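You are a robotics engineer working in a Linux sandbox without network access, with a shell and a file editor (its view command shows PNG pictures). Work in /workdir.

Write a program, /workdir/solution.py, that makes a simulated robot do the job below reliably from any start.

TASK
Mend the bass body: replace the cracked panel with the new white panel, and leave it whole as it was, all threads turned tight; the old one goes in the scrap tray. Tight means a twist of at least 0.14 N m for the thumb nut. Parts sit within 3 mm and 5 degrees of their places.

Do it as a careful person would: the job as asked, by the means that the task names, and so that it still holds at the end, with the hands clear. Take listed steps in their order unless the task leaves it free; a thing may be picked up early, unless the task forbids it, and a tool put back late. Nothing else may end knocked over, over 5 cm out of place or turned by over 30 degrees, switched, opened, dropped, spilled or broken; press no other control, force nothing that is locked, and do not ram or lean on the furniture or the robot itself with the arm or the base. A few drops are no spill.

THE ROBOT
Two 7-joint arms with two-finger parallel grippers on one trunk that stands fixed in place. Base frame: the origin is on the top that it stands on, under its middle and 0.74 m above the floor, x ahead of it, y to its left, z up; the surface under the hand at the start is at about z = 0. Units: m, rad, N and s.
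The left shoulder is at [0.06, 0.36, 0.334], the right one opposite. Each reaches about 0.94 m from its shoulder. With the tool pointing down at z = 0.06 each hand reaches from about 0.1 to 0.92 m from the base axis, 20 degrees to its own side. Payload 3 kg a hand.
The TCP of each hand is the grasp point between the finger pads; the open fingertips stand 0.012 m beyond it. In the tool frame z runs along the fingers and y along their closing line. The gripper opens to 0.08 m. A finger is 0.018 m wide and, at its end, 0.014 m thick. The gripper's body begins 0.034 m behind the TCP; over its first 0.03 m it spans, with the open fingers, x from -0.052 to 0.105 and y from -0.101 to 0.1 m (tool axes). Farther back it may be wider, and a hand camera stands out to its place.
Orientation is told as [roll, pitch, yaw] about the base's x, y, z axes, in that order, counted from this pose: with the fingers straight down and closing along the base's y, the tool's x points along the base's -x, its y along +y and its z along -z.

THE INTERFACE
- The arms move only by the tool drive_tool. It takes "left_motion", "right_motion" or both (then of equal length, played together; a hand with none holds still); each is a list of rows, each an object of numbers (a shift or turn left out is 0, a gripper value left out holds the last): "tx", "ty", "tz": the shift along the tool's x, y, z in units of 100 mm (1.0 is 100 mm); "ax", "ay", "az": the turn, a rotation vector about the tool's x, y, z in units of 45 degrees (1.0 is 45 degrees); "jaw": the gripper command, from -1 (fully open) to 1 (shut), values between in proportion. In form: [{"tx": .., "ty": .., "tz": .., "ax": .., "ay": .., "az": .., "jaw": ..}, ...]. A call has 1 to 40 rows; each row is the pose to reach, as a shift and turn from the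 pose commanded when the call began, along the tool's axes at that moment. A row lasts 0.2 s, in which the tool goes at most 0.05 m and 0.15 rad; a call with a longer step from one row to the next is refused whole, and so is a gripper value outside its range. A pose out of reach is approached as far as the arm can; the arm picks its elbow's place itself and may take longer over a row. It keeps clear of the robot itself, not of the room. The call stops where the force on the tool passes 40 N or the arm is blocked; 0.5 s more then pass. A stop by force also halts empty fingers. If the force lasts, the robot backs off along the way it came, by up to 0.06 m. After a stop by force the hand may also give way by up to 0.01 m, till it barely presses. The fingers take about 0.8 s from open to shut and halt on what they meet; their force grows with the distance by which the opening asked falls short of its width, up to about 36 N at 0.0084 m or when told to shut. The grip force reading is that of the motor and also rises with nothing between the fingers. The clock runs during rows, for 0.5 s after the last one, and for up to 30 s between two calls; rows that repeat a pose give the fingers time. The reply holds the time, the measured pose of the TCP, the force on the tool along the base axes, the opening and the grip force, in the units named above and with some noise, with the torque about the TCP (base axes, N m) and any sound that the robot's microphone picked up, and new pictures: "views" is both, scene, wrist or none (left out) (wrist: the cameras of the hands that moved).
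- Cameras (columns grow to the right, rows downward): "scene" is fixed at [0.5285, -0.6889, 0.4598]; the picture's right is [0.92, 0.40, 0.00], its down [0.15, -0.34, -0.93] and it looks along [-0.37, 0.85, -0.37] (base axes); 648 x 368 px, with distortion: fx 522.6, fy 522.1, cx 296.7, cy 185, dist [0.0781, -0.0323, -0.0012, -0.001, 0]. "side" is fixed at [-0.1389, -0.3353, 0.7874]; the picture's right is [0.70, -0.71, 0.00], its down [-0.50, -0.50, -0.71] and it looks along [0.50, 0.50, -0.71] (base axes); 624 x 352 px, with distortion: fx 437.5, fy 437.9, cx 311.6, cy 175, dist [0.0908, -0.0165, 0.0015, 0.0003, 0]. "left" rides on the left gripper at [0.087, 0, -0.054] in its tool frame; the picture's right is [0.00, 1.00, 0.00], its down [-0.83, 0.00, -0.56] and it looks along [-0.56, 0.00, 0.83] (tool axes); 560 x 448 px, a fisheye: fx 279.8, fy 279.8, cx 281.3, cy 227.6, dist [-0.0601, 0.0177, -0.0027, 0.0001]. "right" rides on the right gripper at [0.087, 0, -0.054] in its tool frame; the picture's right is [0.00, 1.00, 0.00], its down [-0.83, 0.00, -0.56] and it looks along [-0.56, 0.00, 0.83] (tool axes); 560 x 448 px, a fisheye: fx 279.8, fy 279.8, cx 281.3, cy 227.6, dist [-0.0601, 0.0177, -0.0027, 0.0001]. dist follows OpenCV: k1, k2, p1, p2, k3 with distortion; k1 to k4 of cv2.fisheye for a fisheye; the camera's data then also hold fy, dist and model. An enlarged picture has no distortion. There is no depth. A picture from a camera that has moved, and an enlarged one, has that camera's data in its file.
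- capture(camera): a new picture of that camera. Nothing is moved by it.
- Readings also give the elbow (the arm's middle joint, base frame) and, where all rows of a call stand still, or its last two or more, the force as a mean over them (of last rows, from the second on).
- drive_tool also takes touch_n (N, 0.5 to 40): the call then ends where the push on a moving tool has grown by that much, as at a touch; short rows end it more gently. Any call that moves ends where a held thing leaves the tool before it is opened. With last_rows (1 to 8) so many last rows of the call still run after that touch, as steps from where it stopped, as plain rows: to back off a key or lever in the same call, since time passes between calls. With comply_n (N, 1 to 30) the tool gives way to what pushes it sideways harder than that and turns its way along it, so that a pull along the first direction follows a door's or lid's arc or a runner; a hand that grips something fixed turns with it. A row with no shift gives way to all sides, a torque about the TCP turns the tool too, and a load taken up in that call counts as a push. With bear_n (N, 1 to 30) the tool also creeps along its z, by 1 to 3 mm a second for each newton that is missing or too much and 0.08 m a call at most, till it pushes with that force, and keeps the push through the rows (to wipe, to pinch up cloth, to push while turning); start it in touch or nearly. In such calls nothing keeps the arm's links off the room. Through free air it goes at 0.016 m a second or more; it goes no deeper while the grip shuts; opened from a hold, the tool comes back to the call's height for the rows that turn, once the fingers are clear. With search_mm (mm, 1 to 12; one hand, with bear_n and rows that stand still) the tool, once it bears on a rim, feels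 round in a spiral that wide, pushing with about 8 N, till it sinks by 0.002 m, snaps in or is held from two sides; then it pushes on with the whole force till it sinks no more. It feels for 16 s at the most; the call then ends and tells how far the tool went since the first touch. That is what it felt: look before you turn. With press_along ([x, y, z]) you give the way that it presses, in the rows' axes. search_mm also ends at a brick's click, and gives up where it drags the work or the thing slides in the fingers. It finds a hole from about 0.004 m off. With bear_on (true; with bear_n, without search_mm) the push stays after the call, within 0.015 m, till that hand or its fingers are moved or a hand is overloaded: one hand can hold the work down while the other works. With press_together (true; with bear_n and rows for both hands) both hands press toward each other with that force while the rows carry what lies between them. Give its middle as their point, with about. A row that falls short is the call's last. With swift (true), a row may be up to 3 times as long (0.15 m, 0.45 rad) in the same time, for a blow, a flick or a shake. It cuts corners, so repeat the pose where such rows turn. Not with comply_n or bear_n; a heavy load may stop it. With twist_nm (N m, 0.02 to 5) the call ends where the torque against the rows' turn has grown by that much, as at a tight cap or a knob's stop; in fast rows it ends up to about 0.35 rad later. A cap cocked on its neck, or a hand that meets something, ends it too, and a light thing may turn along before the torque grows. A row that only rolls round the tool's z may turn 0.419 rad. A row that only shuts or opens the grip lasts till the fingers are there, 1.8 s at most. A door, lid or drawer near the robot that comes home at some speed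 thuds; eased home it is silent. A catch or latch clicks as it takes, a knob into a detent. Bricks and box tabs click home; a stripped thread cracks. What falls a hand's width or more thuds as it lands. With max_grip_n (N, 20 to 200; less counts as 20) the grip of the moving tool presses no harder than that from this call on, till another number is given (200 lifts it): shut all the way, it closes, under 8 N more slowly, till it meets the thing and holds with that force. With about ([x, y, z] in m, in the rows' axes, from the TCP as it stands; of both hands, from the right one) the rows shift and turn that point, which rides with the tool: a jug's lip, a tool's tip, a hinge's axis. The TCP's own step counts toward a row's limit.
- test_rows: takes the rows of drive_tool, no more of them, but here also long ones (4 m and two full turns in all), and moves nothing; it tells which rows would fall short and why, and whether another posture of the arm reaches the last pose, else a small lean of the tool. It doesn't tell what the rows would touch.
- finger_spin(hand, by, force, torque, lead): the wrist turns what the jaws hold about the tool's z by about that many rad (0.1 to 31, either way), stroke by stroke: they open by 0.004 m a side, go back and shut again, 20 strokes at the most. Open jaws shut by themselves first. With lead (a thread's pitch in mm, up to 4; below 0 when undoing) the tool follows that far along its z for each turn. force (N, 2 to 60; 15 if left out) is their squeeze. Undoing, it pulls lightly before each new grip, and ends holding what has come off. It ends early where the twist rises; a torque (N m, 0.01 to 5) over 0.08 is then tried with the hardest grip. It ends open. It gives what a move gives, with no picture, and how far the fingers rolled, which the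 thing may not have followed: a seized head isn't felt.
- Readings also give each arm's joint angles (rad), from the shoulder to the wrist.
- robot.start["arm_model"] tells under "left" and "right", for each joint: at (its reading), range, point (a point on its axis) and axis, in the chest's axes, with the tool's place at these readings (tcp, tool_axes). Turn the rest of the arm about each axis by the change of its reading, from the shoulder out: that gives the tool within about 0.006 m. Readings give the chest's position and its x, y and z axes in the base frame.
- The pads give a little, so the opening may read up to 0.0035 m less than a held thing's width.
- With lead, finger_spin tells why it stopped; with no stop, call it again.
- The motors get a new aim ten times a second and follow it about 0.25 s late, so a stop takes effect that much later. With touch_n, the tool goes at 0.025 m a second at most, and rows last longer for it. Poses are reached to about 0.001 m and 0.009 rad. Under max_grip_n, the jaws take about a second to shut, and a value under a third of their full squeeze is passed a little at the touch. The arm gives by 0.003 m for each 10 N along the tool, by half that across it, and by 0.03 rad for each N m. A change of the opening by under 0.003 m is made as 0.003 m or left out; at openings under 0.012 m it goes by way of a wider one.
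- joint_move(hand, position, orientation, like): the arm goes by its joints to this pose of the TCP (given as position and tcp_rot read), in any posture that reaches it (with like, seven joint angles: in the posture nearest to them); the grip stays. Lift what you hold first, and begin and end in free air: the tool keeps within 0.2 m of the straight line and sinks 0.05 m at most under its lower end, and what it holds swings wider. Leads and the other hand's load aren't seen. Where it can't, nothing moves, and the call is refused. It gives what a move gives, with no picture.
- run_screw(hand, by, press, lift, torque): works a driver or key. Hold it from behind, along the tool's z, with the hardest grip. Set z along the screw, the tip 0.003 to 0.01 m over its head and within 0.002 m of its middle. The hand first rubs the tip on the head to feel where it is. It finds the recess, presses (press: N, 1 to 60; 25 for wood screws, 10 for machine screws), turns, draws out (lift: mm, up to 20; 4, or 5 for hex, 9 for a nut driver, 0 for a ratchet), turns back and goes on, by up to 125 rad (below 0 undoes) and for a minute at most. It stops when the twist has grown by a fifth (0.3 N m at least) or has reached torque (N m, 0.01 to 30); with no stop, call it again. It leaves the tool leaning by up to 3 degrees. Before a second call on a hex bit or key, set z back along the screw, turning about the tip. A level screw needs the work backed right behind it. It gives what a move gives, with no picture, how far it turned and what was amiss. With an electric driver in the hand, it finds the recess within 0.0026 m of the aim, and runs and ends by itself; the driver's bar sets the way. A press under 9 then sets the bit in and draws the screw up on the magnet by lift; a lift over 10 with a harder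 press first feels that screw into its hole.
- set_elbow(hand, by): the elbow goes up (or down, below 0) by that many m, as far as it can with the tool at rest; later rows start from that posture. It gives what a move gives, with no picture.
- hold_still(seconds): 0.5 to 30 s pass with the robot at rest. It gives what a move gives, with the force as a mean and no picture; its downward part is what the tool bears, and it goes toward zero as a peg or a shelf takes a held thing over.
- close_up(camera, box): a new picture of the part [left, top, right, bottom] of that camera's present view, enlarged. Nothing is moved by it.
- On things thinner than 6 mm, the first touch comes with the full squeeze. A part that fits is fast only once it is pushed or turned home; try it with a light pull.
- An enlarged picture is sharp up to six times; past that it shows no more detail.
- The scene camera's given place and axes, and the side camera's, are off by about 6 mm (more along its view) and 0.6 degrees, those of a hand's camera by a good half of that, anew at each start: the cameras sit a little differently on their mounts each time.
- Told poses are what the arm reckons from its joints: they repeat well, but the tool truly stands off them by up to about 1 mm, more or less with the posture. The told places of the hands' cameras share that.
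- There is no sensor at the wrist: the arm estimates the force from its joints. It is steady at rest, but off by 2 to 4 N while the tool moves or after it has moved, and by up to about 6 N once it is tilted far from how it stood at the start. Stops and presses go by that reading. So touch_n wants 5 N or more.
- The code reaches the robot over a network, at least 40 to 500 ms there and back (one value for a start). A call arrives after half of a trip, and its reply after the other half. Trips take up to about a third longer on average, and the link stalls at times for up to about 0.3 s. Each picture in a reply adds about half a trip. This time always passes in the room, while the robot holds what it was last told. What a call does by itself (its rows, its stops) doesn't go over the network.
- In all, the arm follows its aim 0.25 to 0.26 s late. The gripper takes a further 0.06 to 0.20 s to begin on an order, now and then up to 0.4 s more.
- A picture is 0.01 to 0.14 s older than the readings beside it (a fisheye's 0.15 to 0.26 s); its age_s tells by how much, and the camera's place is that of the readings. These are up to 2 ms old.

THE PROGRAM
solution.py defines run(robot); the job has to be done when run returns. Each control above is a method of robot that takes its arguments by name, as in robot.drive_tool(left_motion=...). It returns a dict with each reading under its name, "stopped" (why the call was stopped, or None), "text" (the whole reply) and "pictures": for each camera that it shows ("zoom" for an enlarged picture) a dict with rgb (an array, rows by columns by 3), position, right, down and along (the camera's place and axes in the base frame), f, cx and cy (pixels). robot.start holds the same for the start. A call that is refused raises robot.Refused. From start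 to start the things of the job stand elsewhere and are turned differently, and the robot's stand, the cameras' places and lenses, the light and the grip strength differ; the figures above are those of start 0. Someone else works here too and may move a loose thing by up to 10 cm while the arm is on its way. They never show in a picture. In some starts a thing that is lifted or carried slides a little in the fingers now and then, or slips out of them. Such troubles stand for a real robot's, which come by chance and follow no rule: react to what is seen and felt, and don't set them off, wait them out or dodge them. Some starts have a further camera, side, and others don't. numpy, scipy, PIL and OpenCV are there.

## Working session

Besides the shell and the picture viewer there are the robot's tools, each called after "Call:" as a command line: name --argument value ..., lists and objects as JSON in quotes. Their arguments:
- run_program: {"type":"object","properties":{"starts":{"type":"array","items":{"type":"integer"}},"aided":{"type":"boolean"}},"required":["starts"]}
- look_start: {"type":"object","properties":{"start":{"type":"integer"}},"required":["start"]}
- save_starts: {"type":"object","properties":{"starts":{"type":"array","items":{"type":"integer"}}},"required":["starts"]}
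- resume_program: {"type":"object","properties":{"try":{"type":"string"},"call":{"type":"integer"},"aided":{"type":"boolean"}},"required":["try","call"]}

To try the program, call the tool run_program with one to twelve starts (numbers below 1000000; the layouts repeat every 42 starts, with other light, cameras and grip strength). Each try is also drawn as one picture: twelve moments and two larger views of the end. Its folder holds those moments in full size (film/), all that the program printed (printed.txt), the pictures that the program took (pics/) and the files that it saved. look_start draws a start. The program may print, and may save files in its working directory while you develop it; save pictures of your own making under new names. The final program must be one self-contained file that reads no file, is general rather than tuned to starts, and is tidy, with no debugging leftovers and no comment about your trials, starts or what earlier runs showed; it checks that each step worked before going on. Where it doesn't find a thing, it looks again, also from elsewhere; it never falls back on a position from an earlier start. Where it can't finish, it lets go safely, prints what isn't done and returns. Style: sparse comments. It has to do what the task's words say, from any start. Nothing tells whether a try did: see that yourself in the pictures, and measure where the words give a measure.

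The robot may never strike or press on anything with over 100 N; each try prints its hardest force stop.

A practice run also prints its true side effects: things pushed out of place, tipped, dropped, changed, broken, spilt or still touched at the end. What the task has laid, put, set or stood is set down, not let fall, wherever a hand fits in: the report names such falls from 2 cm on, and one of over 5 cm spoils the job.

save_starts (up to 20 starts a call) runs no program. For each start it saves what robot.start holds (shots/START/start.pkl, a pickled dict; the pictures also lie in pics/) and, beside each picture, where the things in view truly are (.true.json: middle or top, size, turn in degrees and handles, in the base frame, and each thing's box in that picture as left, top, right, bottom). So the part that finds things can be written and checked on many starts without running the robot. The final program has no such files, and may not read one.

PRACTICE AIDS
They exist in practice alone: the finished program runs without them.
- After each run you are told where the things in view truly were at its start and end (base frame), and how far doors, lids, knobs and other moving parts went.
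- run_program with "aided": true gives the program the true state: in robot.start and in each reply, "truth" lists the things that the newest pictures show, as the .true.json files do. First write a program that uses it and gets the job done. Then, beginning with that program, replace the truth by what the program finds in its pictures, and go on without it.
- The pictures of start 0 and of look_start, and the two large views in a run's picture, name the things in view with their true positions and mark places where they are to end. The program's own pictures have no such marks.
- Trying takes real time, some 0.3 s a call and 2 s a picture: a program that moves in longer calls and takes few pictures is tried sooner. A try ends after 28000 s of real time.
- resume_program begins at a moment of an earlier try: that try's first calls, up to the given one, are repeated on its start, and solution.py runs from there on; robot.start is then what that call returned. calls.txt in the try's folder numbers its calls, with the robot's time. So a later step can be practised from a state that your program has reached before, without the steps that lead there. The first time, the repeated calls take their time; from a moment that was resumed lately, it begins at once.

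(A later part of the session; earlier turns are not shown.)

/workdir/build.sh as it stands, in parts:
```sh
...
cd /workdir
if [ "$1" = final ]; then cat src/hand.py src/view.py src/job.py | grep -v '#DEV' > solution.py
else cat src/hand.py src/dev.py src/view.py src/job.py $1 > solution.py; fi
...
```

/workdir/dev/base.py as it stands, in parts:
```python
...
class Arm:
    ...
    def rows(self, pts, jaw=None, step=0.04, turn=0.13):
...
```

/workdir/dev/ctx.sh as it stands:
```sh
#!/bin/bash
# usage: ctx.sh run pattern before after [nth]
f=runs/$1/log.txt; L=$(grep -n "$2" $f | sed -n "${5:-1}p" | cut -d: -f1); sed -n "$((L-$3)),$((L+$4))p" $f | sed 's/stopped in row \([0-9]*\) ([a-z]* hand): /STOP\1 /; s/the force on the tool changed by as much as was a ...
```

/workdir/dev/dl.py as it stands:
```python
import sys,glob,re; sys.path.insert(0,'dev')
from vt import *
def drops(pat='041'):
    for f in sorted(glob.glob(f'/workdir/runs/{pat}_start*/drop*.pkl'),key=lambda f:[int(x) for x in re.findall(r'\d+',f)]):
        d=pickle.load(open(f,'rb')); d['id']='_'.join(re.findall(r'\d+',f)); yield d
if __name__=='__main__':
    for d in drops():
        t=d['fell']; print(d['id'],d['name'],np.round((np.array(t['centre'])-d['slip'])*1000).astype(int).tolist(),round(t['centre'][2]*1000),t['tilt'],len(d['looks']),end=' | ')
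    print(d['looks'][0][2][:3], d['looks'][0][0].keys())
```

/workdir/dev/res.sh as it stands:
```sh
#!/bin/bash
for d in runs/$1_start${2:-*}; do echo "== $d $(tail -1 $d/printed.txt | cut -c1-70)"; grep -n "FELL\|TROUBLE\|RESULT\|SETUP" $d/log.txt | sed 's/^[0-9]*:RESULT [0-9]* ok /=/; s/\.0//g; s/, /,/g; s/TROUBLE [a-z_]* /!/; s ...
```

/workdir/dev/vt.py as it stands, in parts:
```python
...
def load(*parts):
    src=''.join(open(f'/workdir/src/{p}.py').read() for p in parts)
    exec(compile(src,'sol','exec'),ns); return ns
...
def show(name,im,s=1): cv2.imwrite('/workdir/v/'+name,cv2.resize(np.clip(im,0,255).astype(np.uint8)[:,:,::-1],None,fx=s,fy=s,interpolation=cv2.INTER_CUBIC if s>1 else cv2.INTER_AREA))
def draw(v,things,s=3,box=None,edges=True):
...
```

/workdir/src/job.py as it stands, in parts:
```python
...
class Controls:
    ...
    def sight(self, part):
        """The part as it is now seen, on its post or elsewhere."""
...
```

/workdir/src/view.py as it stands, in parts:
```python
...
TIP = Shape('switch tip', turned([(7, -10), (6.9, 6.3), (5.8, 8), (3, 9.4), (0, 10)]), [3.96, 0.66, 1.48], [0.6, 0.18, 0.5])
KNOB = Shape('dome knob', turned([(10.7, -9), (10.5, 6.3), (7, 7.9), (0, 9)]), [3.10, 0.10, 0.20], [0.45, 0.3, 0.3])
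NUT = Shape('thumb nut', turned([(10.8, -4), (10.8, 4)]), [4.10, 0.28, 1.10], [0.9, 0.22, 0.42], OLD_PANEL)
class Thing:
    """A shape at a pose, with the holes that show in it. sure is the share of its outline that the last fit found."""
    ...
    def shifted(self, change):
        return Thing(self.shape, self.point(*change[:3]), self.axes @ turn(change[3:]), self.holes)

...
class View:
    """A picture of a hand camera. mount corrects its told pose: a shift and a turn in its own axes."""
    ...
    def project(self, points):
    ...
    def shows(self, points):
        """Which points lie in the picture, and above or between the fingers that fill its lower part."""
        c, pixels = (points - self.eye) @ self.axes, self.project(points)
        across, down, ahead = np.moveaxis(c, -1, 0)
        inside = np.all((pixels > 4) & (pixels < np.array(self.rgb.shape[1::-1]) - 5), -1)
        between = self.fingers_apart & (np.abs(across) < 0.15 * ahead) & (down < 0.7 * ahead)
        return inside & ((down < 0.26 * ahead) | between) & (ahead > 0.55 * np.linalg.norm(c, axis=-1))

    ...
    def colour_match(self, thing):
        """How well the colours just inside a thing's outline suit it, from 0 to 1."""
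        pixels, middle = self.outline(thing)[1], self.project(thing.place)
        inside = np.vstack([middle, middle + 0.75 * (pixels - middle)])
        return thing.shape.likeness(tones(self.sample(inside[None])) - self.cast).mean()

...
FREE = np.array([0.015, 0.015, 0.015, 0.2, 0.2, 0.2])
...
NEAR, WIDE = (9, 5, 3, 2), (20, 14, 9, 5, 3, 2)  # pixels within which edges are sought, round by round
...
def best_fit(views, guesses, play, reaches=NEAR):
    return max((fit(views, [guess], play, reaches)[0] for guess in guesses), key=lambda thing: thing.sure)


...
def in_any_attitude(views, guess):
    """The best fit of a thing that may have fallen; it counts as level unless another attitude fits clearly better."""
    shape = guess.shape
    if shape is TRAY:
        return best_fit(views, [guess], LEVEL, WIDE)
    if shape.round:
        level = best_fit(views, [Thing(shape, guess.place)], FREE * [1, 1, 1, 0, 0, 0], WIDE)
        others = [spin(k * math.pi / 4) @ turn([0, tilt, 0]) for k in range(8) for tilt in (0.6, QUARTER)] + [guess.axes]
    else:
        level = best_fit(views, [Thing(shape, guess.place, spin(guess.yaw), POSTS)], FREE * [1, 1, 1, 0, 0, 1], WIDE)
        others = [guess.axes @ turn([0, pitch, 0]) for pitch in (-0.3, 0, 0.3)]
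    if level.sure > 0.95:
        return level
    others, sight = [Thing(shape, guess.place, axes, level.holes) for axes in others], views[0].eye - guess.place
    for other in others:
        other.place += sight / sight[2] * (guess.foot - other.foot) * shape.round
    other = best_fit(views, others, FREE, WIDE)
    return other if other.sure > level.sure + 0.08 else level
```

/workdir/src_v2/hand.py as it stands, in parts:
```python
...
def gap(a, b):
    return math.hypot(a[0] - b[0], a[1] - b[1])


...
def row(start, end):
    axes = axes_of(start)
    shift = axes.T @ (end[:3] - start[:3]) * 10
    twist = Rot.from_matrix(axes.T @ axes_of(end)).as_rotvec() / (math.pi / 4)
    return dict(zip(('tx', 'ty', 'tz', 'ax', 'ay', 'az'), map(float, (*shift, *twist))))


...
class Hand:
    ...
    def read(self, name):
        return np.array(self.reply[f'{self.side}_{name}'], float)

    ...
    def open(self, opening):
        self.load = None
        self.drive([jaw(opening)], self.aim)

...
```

```bash
cd /workdir; dev/res.sh 043
```

```text
== runs/043_start100 ok
50:1 tip [1,16,11]t90 =100 139:2 tip [39,23,6]t0 =48 209:3 knob 1 [33,49,8]t26 =79 308:4 knob 2 [44,32,6]t88 =90 403:5 knob 3 [58,20,5]t0 =33 490:6 nut 1 [12,25,8]t180 =34 538:7 nut 1 [16,26,8]t180 =34 624:8 nut 2 [-0,-0,16]t0 =100 687:9 nut 2 [-0,-0,16]t0 =100 788:10 nut 3 [49,32,0]t0 =42 841:11 nut 3 [35,8,0]t180 =37 959:12 nut 3 [30,19,4]t25 =166 1061:13 nut 2 [34,26,0]t0 =146 1141:14 nut 1 [31,53,0]t180 1171:!nut 1 is upside down =270 1307:15 knob 3 [0,-0,24]t0 =18 1344:16 knob 2 [0,-0,24]t0 =18 1381:17 knob 1 [12,20,17]t26 =65 1456:18 tip [2,14,12]t110 =96 
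== runs/043_start104 ok
48:1 tip [1,13,11]t88 =111 139:2 tip [36,13,3]t89 =107 243:3 knob 1 [19,31,13]t180 =152 369:4 knob 2 [46,20,5]t180 =152 496:5 knob 3 [-1,-1,24]t0 =24 569:6 nut 1 [-0,-0,16]t0 =28 606:7 nut 1 [31,47,4]t23 =97 736:8 nut 2 [-1,-0,16]t0 =27 773:9 nut 2 [-1,-0,16]t0 =109 874:10 nut 3 [-1,-1,16]t0 =109 937:11 nut 3 [13,6,8]t0 =46 1060:12 nut 3 [0,0,16]t0 =122 1125:13 nut 2 [15,10,8]t0 =149 1217:14 nut 1 [14,19,8]t0 =142 1301:15 knob 3 [-1,0,24]t0 =20 1338:16 knob 2 [-1,0,24]t0 =20 1375:17 knob 1 [41,56,6]t90 1562:!knob 1 does not stand =347 1631:18 tip [47,9,5]t111 =105 
== runs/043_start107 failed 17 the left hand cannot reach there
48:1 tip [5,22,11]t90 =108 129:2 tip [32,26,3]t89 =113 225:3 knob 1 [7,21,14]t88 =233 392:4 knob 2 [42,11,6]t88 =104 486:5 knob 3 [-0,-0,24]t0 =26 559:6 nut 1 [-0,-1,16]t0 =115 623:7 nut 1 [-0,-1,16]t0 =114 704:!a part slipped from fingers 751:8 nut 2 [-0,0,16]t0 =30 788:9 nut 2 [7,5,14]t90 =110 915:10 nut 3 [-1,0,16]t0 =113 978:11 nut 3 [34,18,6]t90 =109 1123:12 nut 3 [7,2,14]t90 1183:!nut 3 is upside down =374 1321:13 nut 2 [-0,-0,8]t180 1337:!nut 2 is upside down 1339:!a part slipped from fingers =304 1480:14 nut 1 [-1,-1,16]t0 =124 1545:15 knob 3 [55,41,5]t0 =45 1599:16 knob 2 [68,31,6]t88 =112 1683:17 knob 1 [51,22,6]t88 1751:!left hand cannot reach there 1754:!left hand cannot reach there 1757:!left hand cannot reach there 1760:!left hand cannot reach there 1763:!left hand cannot reach there 1766:!left hand cannot reach there 1769:!left hand cannot reach there 1772:!left hand cannot reach there 1773:RESULT 17 FAILED left hand cannot reach there 
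== runs/043_start113 ok
48:1 tip [-2,8,26]t54 =86 128:2 tip [18,9,14]t0 =38 193:3 knob 1 [-0,-0,24]t0 =20 244:4 knob 2 [-0,0,24]t0 =20 295:5 knob 3 [-0,0,24]t0 =19 368:6 nut 1 [26,43,5]t32 =63 439:7 nut 1 [-0,-0,16]t0 =98 540:8 nut 2 [8,8,14]t90 =95 629:9 nut 2 [24,18,7]t136 =75 749:10 nut 3 [13,2,15]t55 894:!nut was not found =192 991:11 nut 3 [27,14,5]t29 =64 1131:12 nut 3 [34,19,0]t0 =140 1211:13 nut 2 [15,6,8]t180 1242:!nut 2 is upside down =260 1379:14 nut 1 [15,24,8]t0 =142 1460:15 knob 3 [1,1,24]t0 =18 1497:16 knob 2 [0,1,24]t0 =16 1534:17 knob 1 [41,55,6]t90 =93 1629:18 tip [-3,7,26]t53 =87 
== runs/043_start116 ok
48:1 tip [44,16,3]t89 =92 128:2 tip [12,2,14]t0 =42 193:3 knob 1 [-0,0,24]t0 =21 244:4 knob 2 [-0,-0,24]t0 =21 295:5 knob 3 [-1,0,24]t0 =21 368:6 nut 1 [6,23,8]t180 =47 427:7 nut 1 [13,24,8]t0 =34 514:8 nut 2 [50,11,0]t0 =37 562:9 nut 2 [27,8,5]t149 =68 671:10 nut 3 [29,4,5]t153 =69 742:11 nut 3 [38,15,0]t0 =36 854:12 nut 3 [-1,-0,16]t0 =116 918:13 nut 2 [20,16,8]t180 988:!nut 2 does not get tight 1004:!nut 2 is upside down =576 1142:14 nut 1 [7,8,14]t90 1265:!nut 1 does not get tight 1281:!nut 1 is upside down =643 1417:15 knob 3 [21,7,13]t0 =40 1471:16 knob 2 [59,27,6]t90 =94 1555:17 knob 1 [12,19,13]t0 =36 1608:18 tip [14,7,14]t0 =42 
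== runs/043_start119 failed 2 the grasp missed
48:1 tip [-4,-15,12]t109 =97 132:2 tip [42,9,3]t88 158:!grasp missed 184:!grasp missed 210:!grasp missed 236:!grasp missed 262:!grasp missed 288:!grasp missed 314:!grasp missed 349:!grasp missed 350:RESULT 2 FAILED grasp missed 
```

```bash
cd /workdir && W=170 dev/ctx.sh 043_start119 "grasp missed" 14 1; echo; W=230 dev/ctx.sh 043_start107 "cannot reach" 22 4
```

```text
SEE cand switch tip [0.3453,-0.2254,0.0512] yaw 138.0 tilt 81 sure 0.94 sw -0.01 err [-0.7,0.6,0.2] true yaw 54.0 tilt 88
 #115 test every row is in reach
 #116 test every row is in reach
 #117 test every row is in reach
 #118 t210.7 l [0.3448,-0.3126,0.1698] [-1.569,0.005,0.0] F [0.2,-0.3,0.4] Mz -0.12 op 0.0262 0.0 
 #119 t212.2 l [0.3456,-0.3127,0.113] [-1.569,0.002,0.0] F [1.4,0.9,0.3] Mz -0.13 op 0.0262 0.0 wrist 
 #120 t213.8 l [0.3905,-0.2753,0.1131] [-1.569,0.002,0.0] F [0.5,-0.1,-0.5] Mz -0.04 op 0.0262 0.0 wrist 
 #121 t215.4 l [0.3457,-0.2251,0.1132] [-1.569,-0.002,-0.002] F [1.6,-1.0,0.4] Mz -0.08 op 0.0262 0.1 wrist 
SEE found switch tip [0.346,-0.2258,0.0509] yaw 85.7 tilt 85 sure 0.95 sw 0.25 err [-0.0,0.2,-0.1] true yaw 54.0 tilt 88
 #122 t219.3 l [0.3461,-0.2255,0.096] [-0.7,-0.003,-0.0] F [-0.5,-1.2,0.1] Mz -0.08 op 0.0262 0.1 
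 #123 t220.4 l [0.3459,-0.2257,0.0963] [-0.705,-0.004,-0.002] F [-0.1,-0.6,0.2] Mz -0.06 op 0.0262 0.0 
 #124 t222.7 l [0.3461,-0.2257,0.0659] [-0.703,-0.001,-0.002] F [1.2,0.4,2.4] Mz 0.01 op 0.0262 0.1 10 STOP8 touch 
 #125 t223.6 l [0.3459,-0.2256,0.0667] [-0.703,-0.003,-0.001] F [1.4,0.3,1.5] Mz -0.08 op 0.0262 0.1 
 #126 t224.9 l [0.3464,-0.2266,0.0697] [-0.704,-0.006,-0.001] F [0.0,0.1,5.0] Mz -0.1 op 0.0 28.9 
TROUBLE take_off the grasp missed
 #127 t226.4 l [0.3465,-0.2266,0.0696] [-0.703,-0.003,-0.0] F [0.1,1.2,0.2] Mz -0.09 op 0.026 0.1 

SEE cand dome knob [0.2071,-0.0184,0.0533] yaw 44.8 tilt 38 sure 0.26 sw -0.02 err [-47.9,19.6,-17.7] true yaw -89.0 tilt 0
SEE cand dome knob [0.3284,-0.1795,0.0476] yaw 0.0 tilt 0 sure 0.23 sw -0.1 err [22.4,-68.5,-6.4] true yaw -11.0 tilt 88
 #1434 test every row is in reach
 #1435 t3174.6 l [0.2993,-0.1379,0.3006] [-1.583,-0.002,-0.002] F [1.0,0.9,-1.0] Mz -0.03 op 0.0331 0.1 
 #1436 t3176.5 l [0.23,-0.1386,0.3] [-1.583,-0.002,0.0] F [1.0,1.2,0.8] Mz -0.08 op 0.0331 0.1 wrist 
 #1437 t3178.5 l [0.2999,-0.1387,0.3002] [-1.576,0.0,0.002] F [0.1,1.0,-1.1] Mz -0.03 op 0.0331 0.2 wrist 
SEE cand dome knob [0.3396,-0.1672,0.0535] yaw 0.0 tilt 0 sure 0.41 sw -0.07 err [33.6,-56.2,-0.5] true yaw -11.0 tilt 88
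SEE cand dome knob [0.3465,-0.1869,0.0097] yaw 46.3 tilt 29 sure 0.46 sw -0.12 err [40.5,-75.9,-44.3] true yaw -11.0 tilt 88
SEE cand dome knob [0.2869,-0.3141,0.0586] yaw -90.1 tilt 33 sure 0.35 sw 0.03 err [-19.1,-203.1,4.6] true yaw -11.0 tilt 88
SEE cand dome knob [0.2869,-0.3138,0.059] yaw -90.1 tilt 33 sure 0.34 sw 0.03 err [-19.1,-202.8,5.0] true yaw -11.0 tilt 88
SEE cand dome knob [0.388,-0.3396,0.0634] yaw -89.3 tilt 26 sure 0.51 sw 0.05 err [82.0,-228.6,9.4] true yaw -11.0 tilt 88
SEE cand dome knob [0.3292,-0.2746,0.0097] yaw 0.0 tilt 0 sure 0.26 sw 0.0 err [23.2,-163.6,-44.3] true yaw -11.0 tilt 88
SEE cand dome knob [0.0298,-0.024,0.0586] yaw 50.3 tilt 98 sure 0.5 sw -0.11 err [-225.2,14.0,-12.4] true yaw -89.0 tilt 0
SEE cand dome knob [0.483,-0.1816,0.0469] yaw -46.1 tilt 45 sure 0.36 sw -0.04 err [177.0,-70.6,-7.1] true yaw -11.0 tilt 88
SEE cand dome knob [0.0214,0.0339,0.0112] yaw 0.4 tilt 33 sure 0.48 sw 0.0 err [-233.6,71.9,-59.8] true yaw -89.0 tilt 0
SEE cand dome knob [0.4682,-0.003,0.0518] yaw -13.5 tilt 88 sure 0.37 sw 0.03 err [162.2,108.0,-2.2] true yaw -11.0 tilt 88
SEE cand dome knob [0.3878,-0.339,0.064] yaw -89.3 tilt 27 sure 0.52 sw 0.05 err [81.8,-228.0,10.0] true yaw -11.0 tilt 88
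SEE cand dome knob [0.0533,0.0187,0.06] yaw -0.2 tilt 33 sure 0.45 sw 0.03 err [-201.7,56.7,-11.0] true yaw -89.0 tilt 0
 #1438 test left hand would fall short: row 1 (row 1: the arm is stretched; short by 0.051 m and 0.0 rad; no clear posture reaches the last pose from here)
 #1439 test every row is in reach
 #1440 test every row is in reach
 #1441 t3191.1 l [0.3254,-0.2856,0.2994] [-1.576,0.003,0.002] F [-0.8,1.6,-0.7] Mz -0.16 op 0.0331 0.1 ['left hand out of reach,approached as far as the arm can: row 5 (row 5: the arm would meet the other arm; short by 0.009 m and
TROUBLE put_on the left hand cannot reach there
 #1442 t3192.5 l [0.3249,-0.2862,0.3001] [-1.578,0.0,0.002] F [-0.8,1.9,-0.7] Mz -0.13 op 0.0371 0.0 
 #1443 t3193.6 l [0.3249,-0.2862,0.3001] [-1.578,0.0,0.002] F [-0.7,1.8,-0.8] Mz -0.13 op 0.0371 0.1 ['left hand out of reach,approached as far as the arm can: row 1 (row 1: the arm would meet the other arm; short by 0.02 m and 0.
TROUBLE put_on the left hand cannot reach there
 #1444 t3194.9 l [0.3249,-0.2862,0.3001] [-1.578,0.0,0.002] F [-0.8,1.9,-0.8] Mz -0.13 op 0.0411 0.0 
```

```bash
cd /workdir && W=150 dev/ctx.sh 043_start107 "FELL 17" 0 26 | grep -v "^ #.* test"; cat > dev/vd.py <<'EOF'
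import sys,os; sys.path.insert(0,'dev')
from dl import *
S=load('hand','view'); S['log']=lambda *a:None
globals().update({k:v for k,v in S.items() if not k.startswith('__')})
run=sys.argv[1]; rows=[]
for a in sys.argv[2:]:
    s,n,ks=a.split(':'); d=pickle.load(open(f'runs/{run}_start{s}/drop{n}.pkl','rb')); row=[]
    for k in ks.split(','):
        p,fa,T=d['looks'][int(k)]; v=View(p,d['mount'],fa); c=v.project(np.array(d['fell']['centre'])).astype(int); x,y=np.clip(c-60,0,[440,328])
        im=cv2.resize(v.rgb[y:y+120,x:x+120],None,fx=2,fy=2,interpolation=cv2.INTER_CUBIC); cv2.putText(im,f"{s}_{n} v{k} t{d['fell']['tilt']}",(3,12),0,.4,(255,255,255),1); row.append(im)
    rows.append(np.hstack(row))
show('m.png',np.vstack(rows))
EOF
python3 dev/vd.py 043 107:17:0,2,3,4 113:10:0,2,3,4
```

```text
FELL 17 dome knob 1 [51.0,22.0,6.0] -11.0 88
 #1414 t3128.0 l [0.2644,-0.1189,0.0934] [-1.582,-0.002,0.003] F [1.2,1.1,-0.8] Mz -0.04 op 0.0331 0.1 
 #1415 t3129.5 l [0.2649,-0.1189,0.1199] [-1.582,-0.002,0.003] F [0.8,0.5,-0.8] Mz -0.01 op 0.0331 0.1 
 #1416 t3130.6 l [0.2647,-0.119,0.1197] [-1.582,0.002,-0.005] F [1.2,0.9,-0.5] Mz -0.06 op 0.0331 0.0 
 #1417 t3132.3 l [0.2541,-0.173,0.1195] [-1.582,0.002,-0.003] F [-0.8,3.1,-0.1] Mz -0.1 op 0.0331 0.1 wrist 
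SEE watch white panel [0.2555,-0.1098,0.048] yaw 89.4 tilt 0 sure 1.0 sw 0.35 err [0.5,-0.8,0.0] true yaw -91.0 tilt 0
 #1418 t3134.3 l [0.2556,-0.1224,0.1197] [-1.582,0.002,-0.005] F [0.0,0.0,-0.8] Mz -0.07 op 0.0331 0.1 wrist 
SEE on post dome knob [0.2551,-0.1345,0.071] yaw 0.0 tilt 0 sure 0.08 sw 0.0 err [0.1,-48.5,-0.0] true yaw -73.0 tilt 0
 #1420 t3136.4 l [0.2554,-0.1223,0.1707] [-1.581,-0.004,0.003] F [0.7,1.1,-1.1] Mz -0.12 op 0.0331 0.1 
 #1421 t3137.9 l [0.2301,-0.1392,0.1705] [-1.581,-0.002,0.003] F [-0.2,0.8,1.3] Mz -0.01 op 0.0331 0.0 wrist 
 #1422 t3139.8 l [0.3001,-0.1394,0.1693] [-1.583,0.003,-0.0] F [0.5,1.6,0.8] Mz 0.01 op 0.0331 0.2 wrist 
SEE cand dome knob [0.3078,-0.1127,0.0525] yaw 0.0 tilt 0 sure 0.67 sw 0.03 err [1.8,-1.7,-1.5] true yaw -11.0 tilt 88
SEE cand dome knob [0.3078,-0.1127,0.0524] yaw 0.0 tilt 0 sure 0.64 sw 0.04 err [1.8,-1.7,-1.6] true yaw -11.0 tilt 88
SEE cand dome knob [0.3325,-0.1312,0.0048] yaw 87.2 tilt 45 sure 0.52 sw 0.33 err [26.5,-20.2,-49.2] true yaw -11.0 tilt 88
SEE cand dome knob [0.319,-0.1213,0.0309] yaw 135.8 tilt 38 sure 0.54 sw -0.15 err [13.0,-10.3,-23.1] true yaw -11.0 tilt 88
SEE cand dome knob [0.172,-0.0819,-0.0019] yaw 73.8 tilt 93 sure 0.45 sw -0.18 err [-83.0,4.1,-72.9] true yaw -73.0 tilt 0
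SEE cand dome knob [0.221,-0.2521,0.0114] yaw 0.0 tilt 0 sure 0.18 sw 0.0 err [-85.0,-141.1,-42.6] true yaw -11.0 tilt 88
SEE cand dome knob [0.1864,-0.0621,0.0471] yaw -179.6 tilt 106 sure 0.32 sw 0.01 err [-68.6,23.9,-23.9] true yaw -73.0 tilt 0
SEE cand dome knob [0.171,-0.106,-0.0064] yaw 179.4 tilt 95 sure 0.35 sw -0.05 err [-84.0,-20.0,-77.4] true yaw -73.0 tilt 0
SEE cand dome knob [0.2158,-0.2238,0.0644] yaw 0.4 tilt 9 sure 0.36 sw 0.04 err [-39.2,-137.8,-6.6] true yaw -73.0 tilt 0
SEE cand dome knob [0.1812,-0.0907,0.0463] yaw -71.6 tilt 89 sure 0.26 sw 0.01 err [-73.8,-4.7,-24.7] true yaw -73.0 tilt 0
SEE cand dome knob [0.3283,-0.1107,0.0224] yaw 0.0 tilt 0 sure 0.3 sw -0.04 err [22.3,0.3,-31.6] true yaw -11.0 tilt 88
SEE cand dome knob [0.2206,-0.2174,0.0457] yaw 94.4 tilt 84 sure 0.31 sw -0.01 err [-85.4,-106.4,-8.3] true yaw -11.0 tilt 88
```

View /workdir/v/m.png

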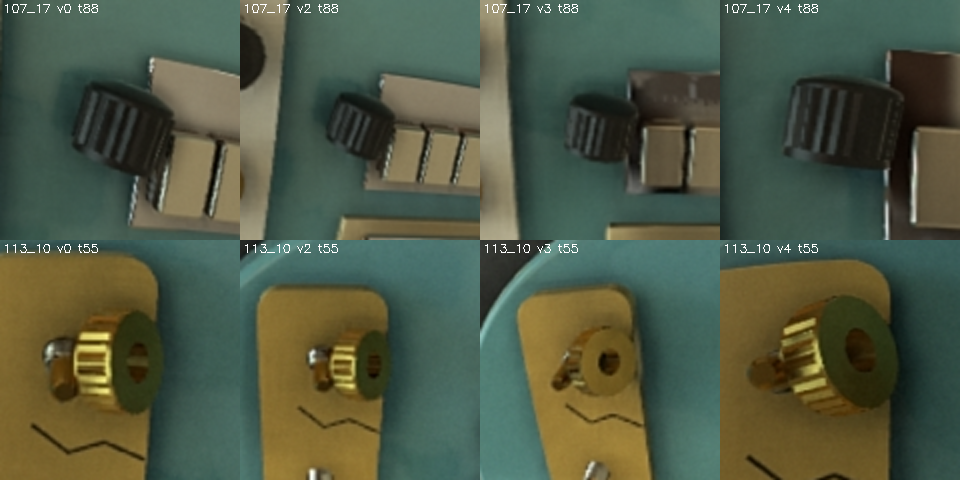

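```bash
cd /workdir && W=150 dev/ctx.sh 043_start107 "FELL 17" 0 60 | grep "found"; W=150 dev/ctx.sh 043_start113 "FELL 10" 0 170 | grep "found"; cat > dev/ev7.py <<'EOF'
import sys,os; sys.path.insert(0,'dev')
from dl import *
S=load('hand','view'); S['log']=lambda *a:None
globals().update({k:v for k,v in S.items() if not k.startswith('__')})
SH={s.name:s for s in (TIP,KNOB,NUT)}
run=sys.argv[1]; rows=[]
for a in sys.argv[2:]:
    s,n=a.split(':'); d=pickle.load(open(f'runs/{run}_start{s}/drop{n}.pkl','rb')); c=np.array(d['fell']['centre'])
    vs=[View(p,d['mount'],fa) for p,fa,T in d['looks']]
    g=in_any_attitude(vs[2:4],Thing(SH[d['name']],c+[.001,-.001,-.002]))
    close=[v for v in vs[4:7] if v.eye[2]<0.2]
    th=in_any_attitude(close,g); print(a,g.sure,np.degrees(g.tilt),th.sure,np.degrees(th.tilt),(th.place-c)*1000,[round(v.colour_match(th),2) for v in close])
    rows.append(np.hstack([draw(v,[th],3,45) for v in (close*3)[:3]]))
show('m.png',np.vstack(rows))
EOF
python3 dev/ev7.py 043 107:17 113:10
```

```text
SEE found dome knob [0.3096,-0.1127,0.0545] yaw -75.3 tilt 93 sure 0.43 sw -0.08 err [3.6,-1.7,0.5] true yaw -11.0 tilt 88
SEE found thumb nut [0.217,0.012,0.0571] yaw -90.7 tilt 26 sure 0.44 sw 0.11 err [-1.0,-1.0,-5.9] true yaw 126.0 tilt 55
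TROUBLE take_off the thumb nut was not found
107:17 0.6444444444444445 0.0 0.46113989637305697 92.85800162141348 [ 3.68865444 -1.70473818  0.68366707] [np.float64(0.45), np.float64(0.44), np.float64(0.61)]
113:10 0.5641025641025641 39.0030998969042 0.47101449275362317 83.87048234256808 [-0.84580887 -2.47830533 -7.00451764] [np.float64(0.43), np.float64(0.28), np.float64(0.35)]
```

View /workdir/v/m.png

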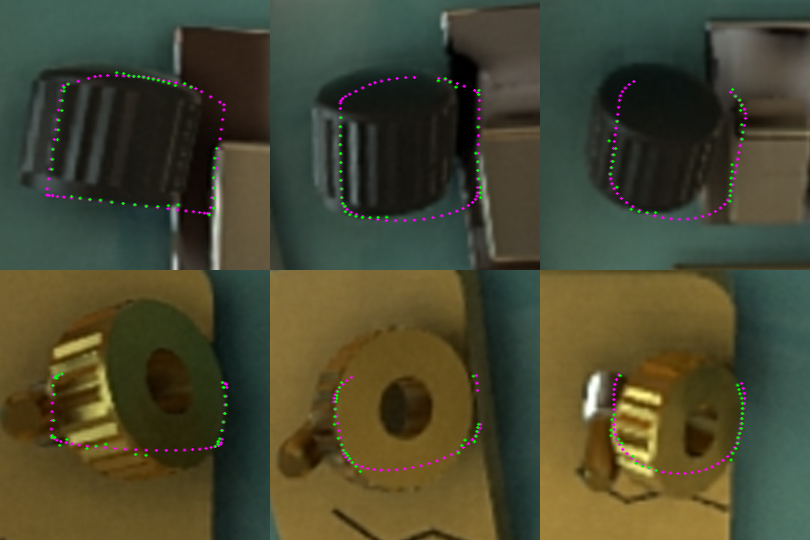

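```bash
cd /workdir && python3 - <<'EOF'
p='src/view.py'; s=open(p).read()
a='''    other = best_fit(views, others, FREE, WIDE)
    return other'''
assert a in s
s=s.replace(a,'''    other = best_fit(views, others, FREE, WIDE)
    nudges = np.diag([0.004, 0.004, 0.004, 0.4, 0.4, 0])  # off stronger edges nearby
    for _ in range(3 if shape.round else 0):
        if 0.35 < other.sure < 0.8:
            other = best_fit(views, [other.shifted(nudge) for nudge in (*nudges, *-nudges[:5])], FREE)
    return other''')
open(p,'w').write(s)
EOF
cat > dev/ev8.py <<'EOF'
import sys,os,time; sys.path.insert(0,'dev')
from dl import *
from multiprocessing import Pool
S=load('hand','view','job'); S['log']=lambda *a:None; S['seen']=lambda *a:None
globals().update({k:v for k,v in S.items() if not k.startswith('__')})
SH={s.name:s for s in (TIP,KNOB,NUT)}
def one(d):
    if len(d['looks'])<7: return
    vs=[View(p,d['mount'],fa) for p,fa,T in d['looks']]
    if vs[2].eye[2]<0.2: return
    sh=SH[d['name']]; t=d['fell']; c=np.array(t['centre'])
    close=[v for v in vs[4:7] if v.eye[2]<0.2 and v.shows(c)]
    if len(close)<2 or gap(close[0].eye,c)>0.02: return
    t0=time.time()
    g=Thing(sh,c+[.001,-.001,0]); sight=vs[2].eye-c; g.place+=sight/sight[2]*(.048+sh.half[2]-c[2])
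    g=in_any_attitude(vs[2:4],g); th=in_any_attitude(close,g)
    tt=t['tilt']; ft=np.degrees(th.tilt)
    if sh is NUT: tt,ft=min(tt,180-tt),min(ft,180-ft)
    return d['id'],sh.name[-4:],tt,round(float(g.sure),2),round(float(th.sure),2),round(ft),round(float(np.linalg.norm(th.place-c))*1000,1),round(float(np.mean([v.colour_match(th) for v in close])),2),round(time.time()-t0)
if __name__=='__main__':
    with Pool(2) as p:
        R=[r for pat in sys.argv[1:] for r in p.imap(one,drops(pat)) if r]
    print(len(R),'median err',np.median([r[6] for r in R]),'sure',np.percentile([r[4] for r in R],[0,5,25,50]))
    for r in R:
        if r[4]<0.62 or r[6]>2 or abs(r[2]-r[5])>12: print(*r)
EOF
time OMP_NUM_THREADS=1 OPENBLAS_NUM_THREADS=1 python3 dev/ev8.py 041 043
```

```text
85 median err 0.8 sure [0.55  0.612 0.73  0.81 ]
041_104_2 knob 0 0.84 0.57 0 0.5 0.74 4
041_104_4 knob 88 0.92 0.55 88 0.7 0.79 4
041_116_2 knob 180 0.88 0.93 0 2.2 0.86 2
041_119_3 knob 88 0.78 0.6 85 3.4 0.84 4
043_104_3 knob 180 0.92 0.73 6 3.2 0.83 4
043_104_4 knob 180 0.89 0.75 6 3.1 0.83 3
043_104_11  nut 0 0.8 0.59 0 1.4 0.66 4
043_104_17 knob 90 0.76 0.67 86 3.0 0.64 4
043_113_8  nut 90 0.67 0.61 85 2.0 0.38 4
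043_119_1  tip 109 0.82 0.69 63 4.6 0.44 3
real	2m6.744s
user	4m0.392s
sys	0m4.821s
```

```bash
cd /workdir && grep -n "THREAD thumb" runs/043_start1*/log.txt | awk '{print $NF}' | sort -n | tr '\n' ' '; echo; W=170 dev/ctx.sh 043_start116 "THREAD thumb nut 2" 3 0;  W=170 dev/ctx.sh 043_start116 "THREAD thumb nut 2" 3 0 2; W=170 dev/ctx.sh 043_start116 "THREAD thumb nut 1" 3 0;  W=170 dev/ctx.sh 043_start113 "THREAD thumb nut 2" 3 0; grep -n "stopped in" runs/043*/log.txt | grep -v "asked" | cut -c1-210
```

```text
0.0677 0.0679 0.0679 0.0685 0.0686 0.0687 0.0727 0.0728 0.0729 0.0731 0.0732 0.0733 0.0733 0.0735 0.0736 0.0739 0.0741 0.0742 0.0749 0.076 
 #773 t1375.8 l [0.3069,0.0139,0.0967] [-1.588,0.005,-0.002] F [0.9,2.6,-1.4] Mz 0.15 op 0.0207 39.9 HELD thumb nut [0,0,10] y176 t179
 #774 t1376.8 l [0.3065,0.014,0.0942] [-1.586,0.005,-0.002] F [-0.1,2.1,-0.5] Mz 0.06 op 0.0207 40.2 HELD thumb nut [0,0,10] y176 t179
 #775 t1379.8 l [0.3059,0.0135,0.076] [-1.588,0.005,-0.002] F [-2.3,2.5,0.0] Mz 0.11 op 0.0207 39.7 6 STOP12 touch HELD thumb nut [-1,0,10] y176 t179
THREAD thumb nut 2 0.076
 #825 t1674.4 l [0.3053,0.014,0.0671] [-0.087,-0.004,-0.002] F [-1.9,1.5,-0.7] Mz 0.29 op 0.0202 40.2 HELD thumb nut [-1,0,10] y-3 t179
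 #826 t1676.0 l [0.3054,0.0143,0.075] [-0.089,-0.004,-0.002] F [-0.5,1.8,-1.2] Mz 0.09 op 0.0202 39.2 9 HELD thumb nut [-1,0,10] y-3 t179
 #827 t1677.5 l [0.3054,0.0139,0.0685] [-0.089,-0.004,-0.002] F [-0.6,0.9,0.8] Mz 0.07 op 0.0202 39.2 6 HELD thumb nut [-1,0,11] y-3 t179
THREAD thumb nut 2 0.0685
 #1000 t2039.0 l [0.3049,-0.0341,0.0959] [-1.588,0.0,0.0] F [-0.2,0.5,-0.6] Mz 0.08 op 0.021 40.0 HELD thumb nut [0,0,10] y-146 t180
 #1001 t2040.1 l [0.3054,-0.0341,0.0936] [-1.588,0.0,0.0] F [0.5,0.5,-0.1] Mz 0.09 op 0.021 40.2 HELD thumb nut [0,0,10] y-146 t180
 #1002 t2043.0 l [0.3051,-0.0347,0.0749] [-1.588,0.0,0.0] F [-0.8,2.7,0.5] Mz 0.19 op 0.021 40.0 6 STOP12 touch HELD thumb nut [0,0,10] y-146 t179
THREAD thumb nut 1 0.0749
 #927 t1660.3 l [0.2036,-0.0386,0.0942] [-1.58,-0.002,-0.003] F [-1.0,1.9,1.7] Mz 0.05 op 0.0205 40.6 HELD thumb nut [1,0,9] y163 t180
 #928 t1661.5 l [0.2037,-0.0385,0.094] [-1.573,0.002,0.002] F [-1.0,1.3,0.9] Mz 0.1 op 0.0205 41.0 HELD thumb nut [0,0,9] y163 t180
 #929 t1664.8 l [0.2042,-0.0382,0.0677] [-1.573,0.002,0.002] F [-2.3,0.8,1.9] Mz 0.11 op 0.0205 40.9 6 HELD thumb nut [0,0,9] y163 t180
THREAD thumb nut 2 0.0677
runs/043_start100/log.txt:605:  #486 t856.3 l [0.2796, -0.0348, 0.0588] [-1.569, -0.002, -0.0] F [0.1, -1.0, -1.4] Mz 0.01 op 0.02 42.1 5 stopped in row 10 (left hand): the force on the tool passed its limit at
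runs/043_start100/log.txt:935:  #765 t1392.4 r [0.2044, -0.0873, 0.0582] [1.567, 0.005, 0.002] F [-1.0, 0.6, 1.9] Mz -0.12 op 0.0415 42.1 7 stopped in row 20 (right hand): the force on the tool passed its limit
runs/043_start104/log.txt:1164:  #932 t1943.5 l [0.3053, -0.0342, 0.0741] [-1.602, 0.0, 0.0] F [-2.5, 1.6, 0.1] Mz 0.14 op 0.0205 45.1 6 stopped in row 12 (left hand): the force on the tool passed its limit at 
runs/043_start104/log.txt:1654:  #1334 t2734.2 l [0.3516, -0.119, 0.0603] [-0.088, -0.002, -0.004] F [-1.9, 1.3, 0.1] Mz -0.01 op 0.026 0.1 10 stopped in row 8 (left hand): the force on the tool passed its limi
runs/043_start107/log.txt:703:  #592 t1312.3 l [0.3293, -0.0347, 0.0972] [-1.576, 0.0, 0.0] F [0.8, 0.8, -1.5] Mz -0.05 op 0.0 27.7 stopped in row 6 (left hand): the held thing left the tool; the commanded pose
runs/043_start107/log.txt:1338:  #1122 t2469.2 l [0.2919, -0.0612, 0.0972] [-0.82, 0.004, 0.001] F [-0.6, 0.7, -0.7] Mz -0.1 op 0.0 31.3 stopped in row 8 (left hand): the held thing left the tool; the commanded
runs/043_start113/log.txt:391:  #320 t521.7 l [0.2317, -0.0439, 0.0643] [-0.045, -0.0, -0.002] F [-1.4, 0.4, 1.3] Mz 0.08 op 0.0333 0.0 10 stopped in row 8 (left hand): the force on the tool passed its limit at
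```

```bash
cd /workdir && sed -n 1375,1631p runs/043_start104/log.txt | grep "found\|BORE\|TROUBLE\|HELD" | sed 's/, /,/g; s/F \[.*HELD//' | cut -c1-125 | awk '/HELD|knob \[/ && !/SEE/ {n++; if (n%5!=1) next} {print}' | head -40
```

```text
SEE found dome knob [0.3486,-0.0235,0.0538] yaw -11.9 tilt 87 sure 0.65 sw -0.14 err [2.6,1.5,-0.2] true yaw 127.0 tilt 90
  #1127 t2362.6 l [0.4811,-0.1537,0.1087] [-1.574,0.002,-0.0]  dome knob [-3,1,11] y179 t90
  #1135 t2381.9 l [0.4808,-0.1537,0.0737] [1.571,-0.852,-0.007]  dome knob [-4,0,9] y37 t170
SEE found dome knob [0.4819,-0.1558,0.0554] yaw -0.4 tilt 4 sure 0.71 sw -0.03 err [0.9,0.2,2.4] true yaw 37.0 tilt 180
BORE dome knob 1.1358000040054321 12.786600112915039
  #1161 t2431.5 l [0.4815,-0.1482,0.0968] [1.316,0.0,0.0]  dome knob [-1,0,9] y-159 t148
SEE found dome knob [0.4828,-0.1549,0.0539] yaw 129.0 tilt 89 sure 0.56 sw -0.32 err [0.8,2.1,-0.1] true yaw 180.0 tilt 90
  #1184 t2470.1 l [0.4815,-0.1535,0.0747] [-1.569,0.002,0.002]  dome knob [-3,1,3] y-180 t90
  #1192 t2491.0 l [0.4809,-0.153,0.0613] [1.574,-0.85,-0.003]  dome knob [-3,0,8] y45 t171
SEE found dome knob [0.4822,-0.1561,0.0557] yaw 0.0 tilt 0 sure 0.83 sw -0.06 err [1.2,-0.1,2.7] true yaw 46.0 tilt 180
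BORE dome knob 0.7013999819755554 13.410599708557129
  #1218 t2538.7 l [0.4805,-0.148,0.0964] [1.572,-0.002,-0.002]  dome knob [0,0,8] y-137 t148
SEE found dome knob [0.4779,-0.1577,0.0545] yaw -166.5 tilt 89 sure 0.66 sw -0.12 err [0.9,0.3,0.5] true yaw -180.0 tilt 90
  #1241 t2582.6 l [0.4814,-0.1532,0.0735] [1.576,0.002,0.004]  dome knob [1,0,4] y1 t90
  #1249 t2603.0 l [0.4808,-0.1535,0.0608] [-1.573,-0.558,0.0]  dome knob [-1,0,7] y153 t9
SEE found dome knob [0.482,-0.1561,0.0527] yaw 0.0 tilt 0 sure 0.79 sw 0.14 err [1.0,-0.1,-0.3] true yaw 153.0 tilt 0
BORE dome knob 16.262699127197266 18.1299991607666
TROUBLE put_on the dome knob 1 does not stand
SEE found dome knob [0.4819,-0.1559,0.0537] yaw 0.0 tilt 0 sure 0.69 sw -0.19 err [0.9,0.1,0.7] true yaw 153.0 tilt 0
BORE dome knob 15.532099723815918 17.04439926147461
  #1287 t2660.4 l [0.305,-0.0813,0.0756] [-1.609,-0.002,0.0]  dome knob [0,0,5] y153 t0
SEE found switch tip [0.483,0.0213,0.0547] yaw 3.6 tilt 1 sure 0.77 sw -0.19 err [-0.0,0.3,0.7] true yaw -11.0 tilt 0
  #1310 t2697.6 l [0.4833,0.0211,0.0969] [-1.609,0.005,0.002]  switch tip [1,1,3] y-12 t1
  #1311 t2700.8 l [0.304,-0.1291,0.0963] [-1.609,0.005,0.002]  switch tip [0,0,3] y-12 t0
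  #1312 t2702.0 l [0.304,-0.129,0.0938] [-1.609,-0.004,-0.003]  switch tip [0,0,4] y-12 t0
  #1313 t2703.0 l [0.3124,-0.1267,0.0927] [-1.609,-0.002,-0.002]  switch tip [1,1,4] y-12 t0
```

View /workdir/runs/043_start107/film.png

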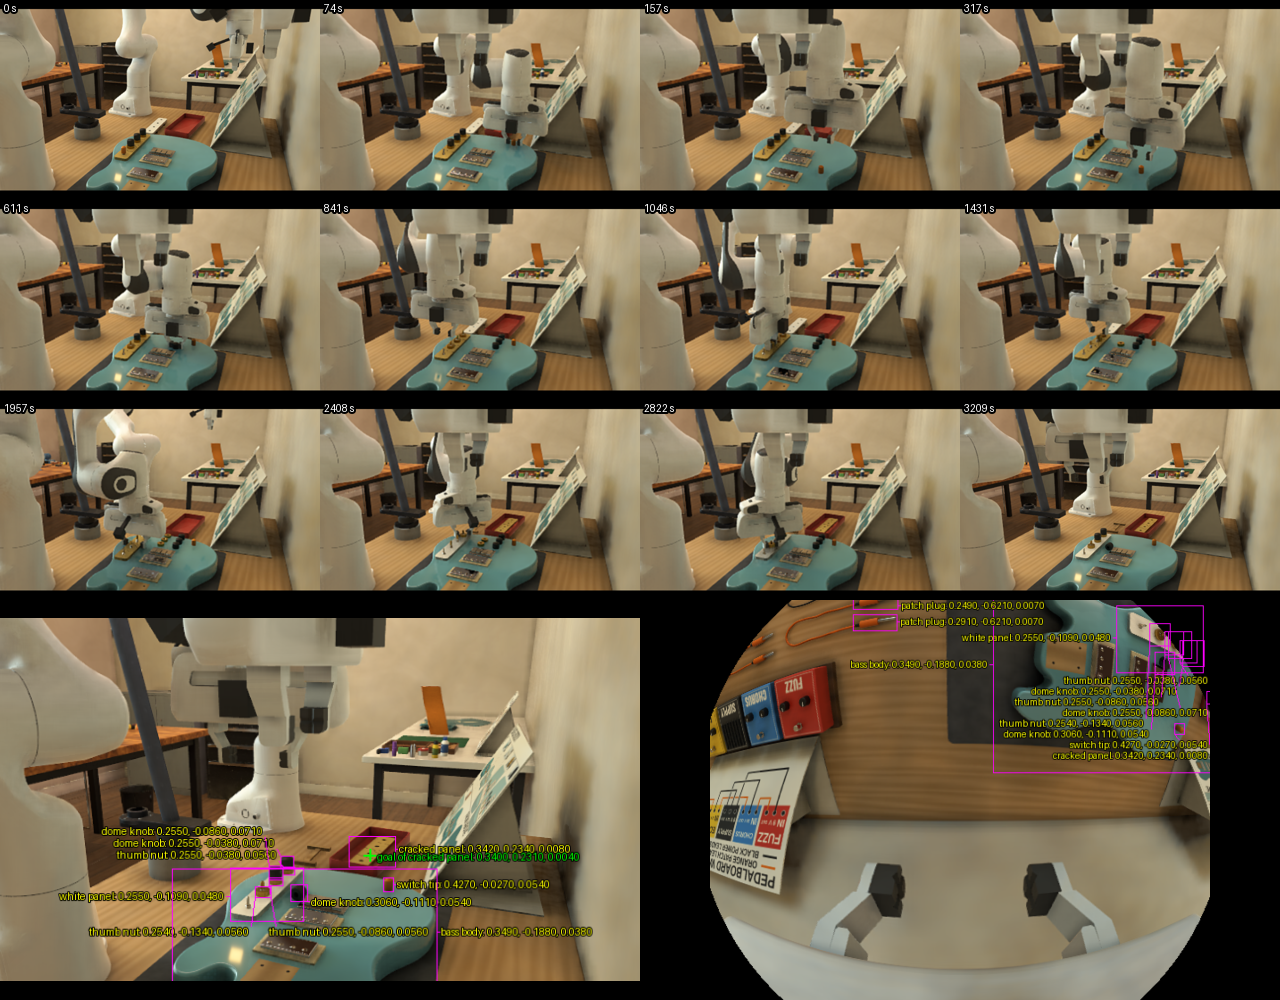

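```bash
cd /workdir && python3 - <<'EOF'
import glob,json,numpy as np
for cam in ('scene','side'):
    P=np.array([json.load(open(f))['position'] for f in glob.glob(f'runs/0[34]*/pics/000_{cam}.json')+glob.glob(f'shots/*/pics/*{cam}.json')])
    P=np.unique(P.round(2),axis=0); print(cam,len(P),P.min(0),P.max(0))
    for q in ([.45,-.48,.45],[.38,-.6,.5],[.36,.6,.5]): print(q,np.sort(np.linalg.norm(P-q,axis=1))[:4].round(2))
EOF
grep -h "set_elbow\| r .* 0.2 " runs/043_start100/log.txt | head -3 | cut -c1-150
```

```text
scene 106 [-0.44 -1.04  0.31] [0.62 1.04 0.89]
[0.45, -0.48, 0.45] [0.21 0.22 0.22 0.25]
[0.38, -0.6, 0.5] [0.11 0.13 0.14 0.15]
[0.36, 0.6, 0.5] [0.28 0.3  0.31 0.32]
side 106 [-1.67 -1.15  0.46] [0.62 1.92 1.48]
[0.45, -0.48, 0.45] [0.26 0.28 0.28 0.32]
[0.38, -0.6, 0.5] [0.18 0.2  0.23 0.24]
[0.36, 0.6, 0.5] [0.3  0.34 0.35 0.35]
  #3 t5.0 r [0.4495, -0.4799, 0.3599] [0.002, 0.0, 0.0] F [1.0, 0.9, 1.3] Mz 0.0 op 0.08 0.0 0.2   
  #728 t1328.5 r [0.3002, -0.0258, 0.1346] [1.573, -0.002, 0.002] F [-1.3, 0.1, 1.6] Mz -0.07 op 0.08 0.2   
  #770 t1403.0 r [0.4486, -0.4805, 0.3611] [0.0, 0.0, -0.007] F [-0.9, -1.2, -0.1] Mz -0.03 op 0.0534 0.1 0.2   
```

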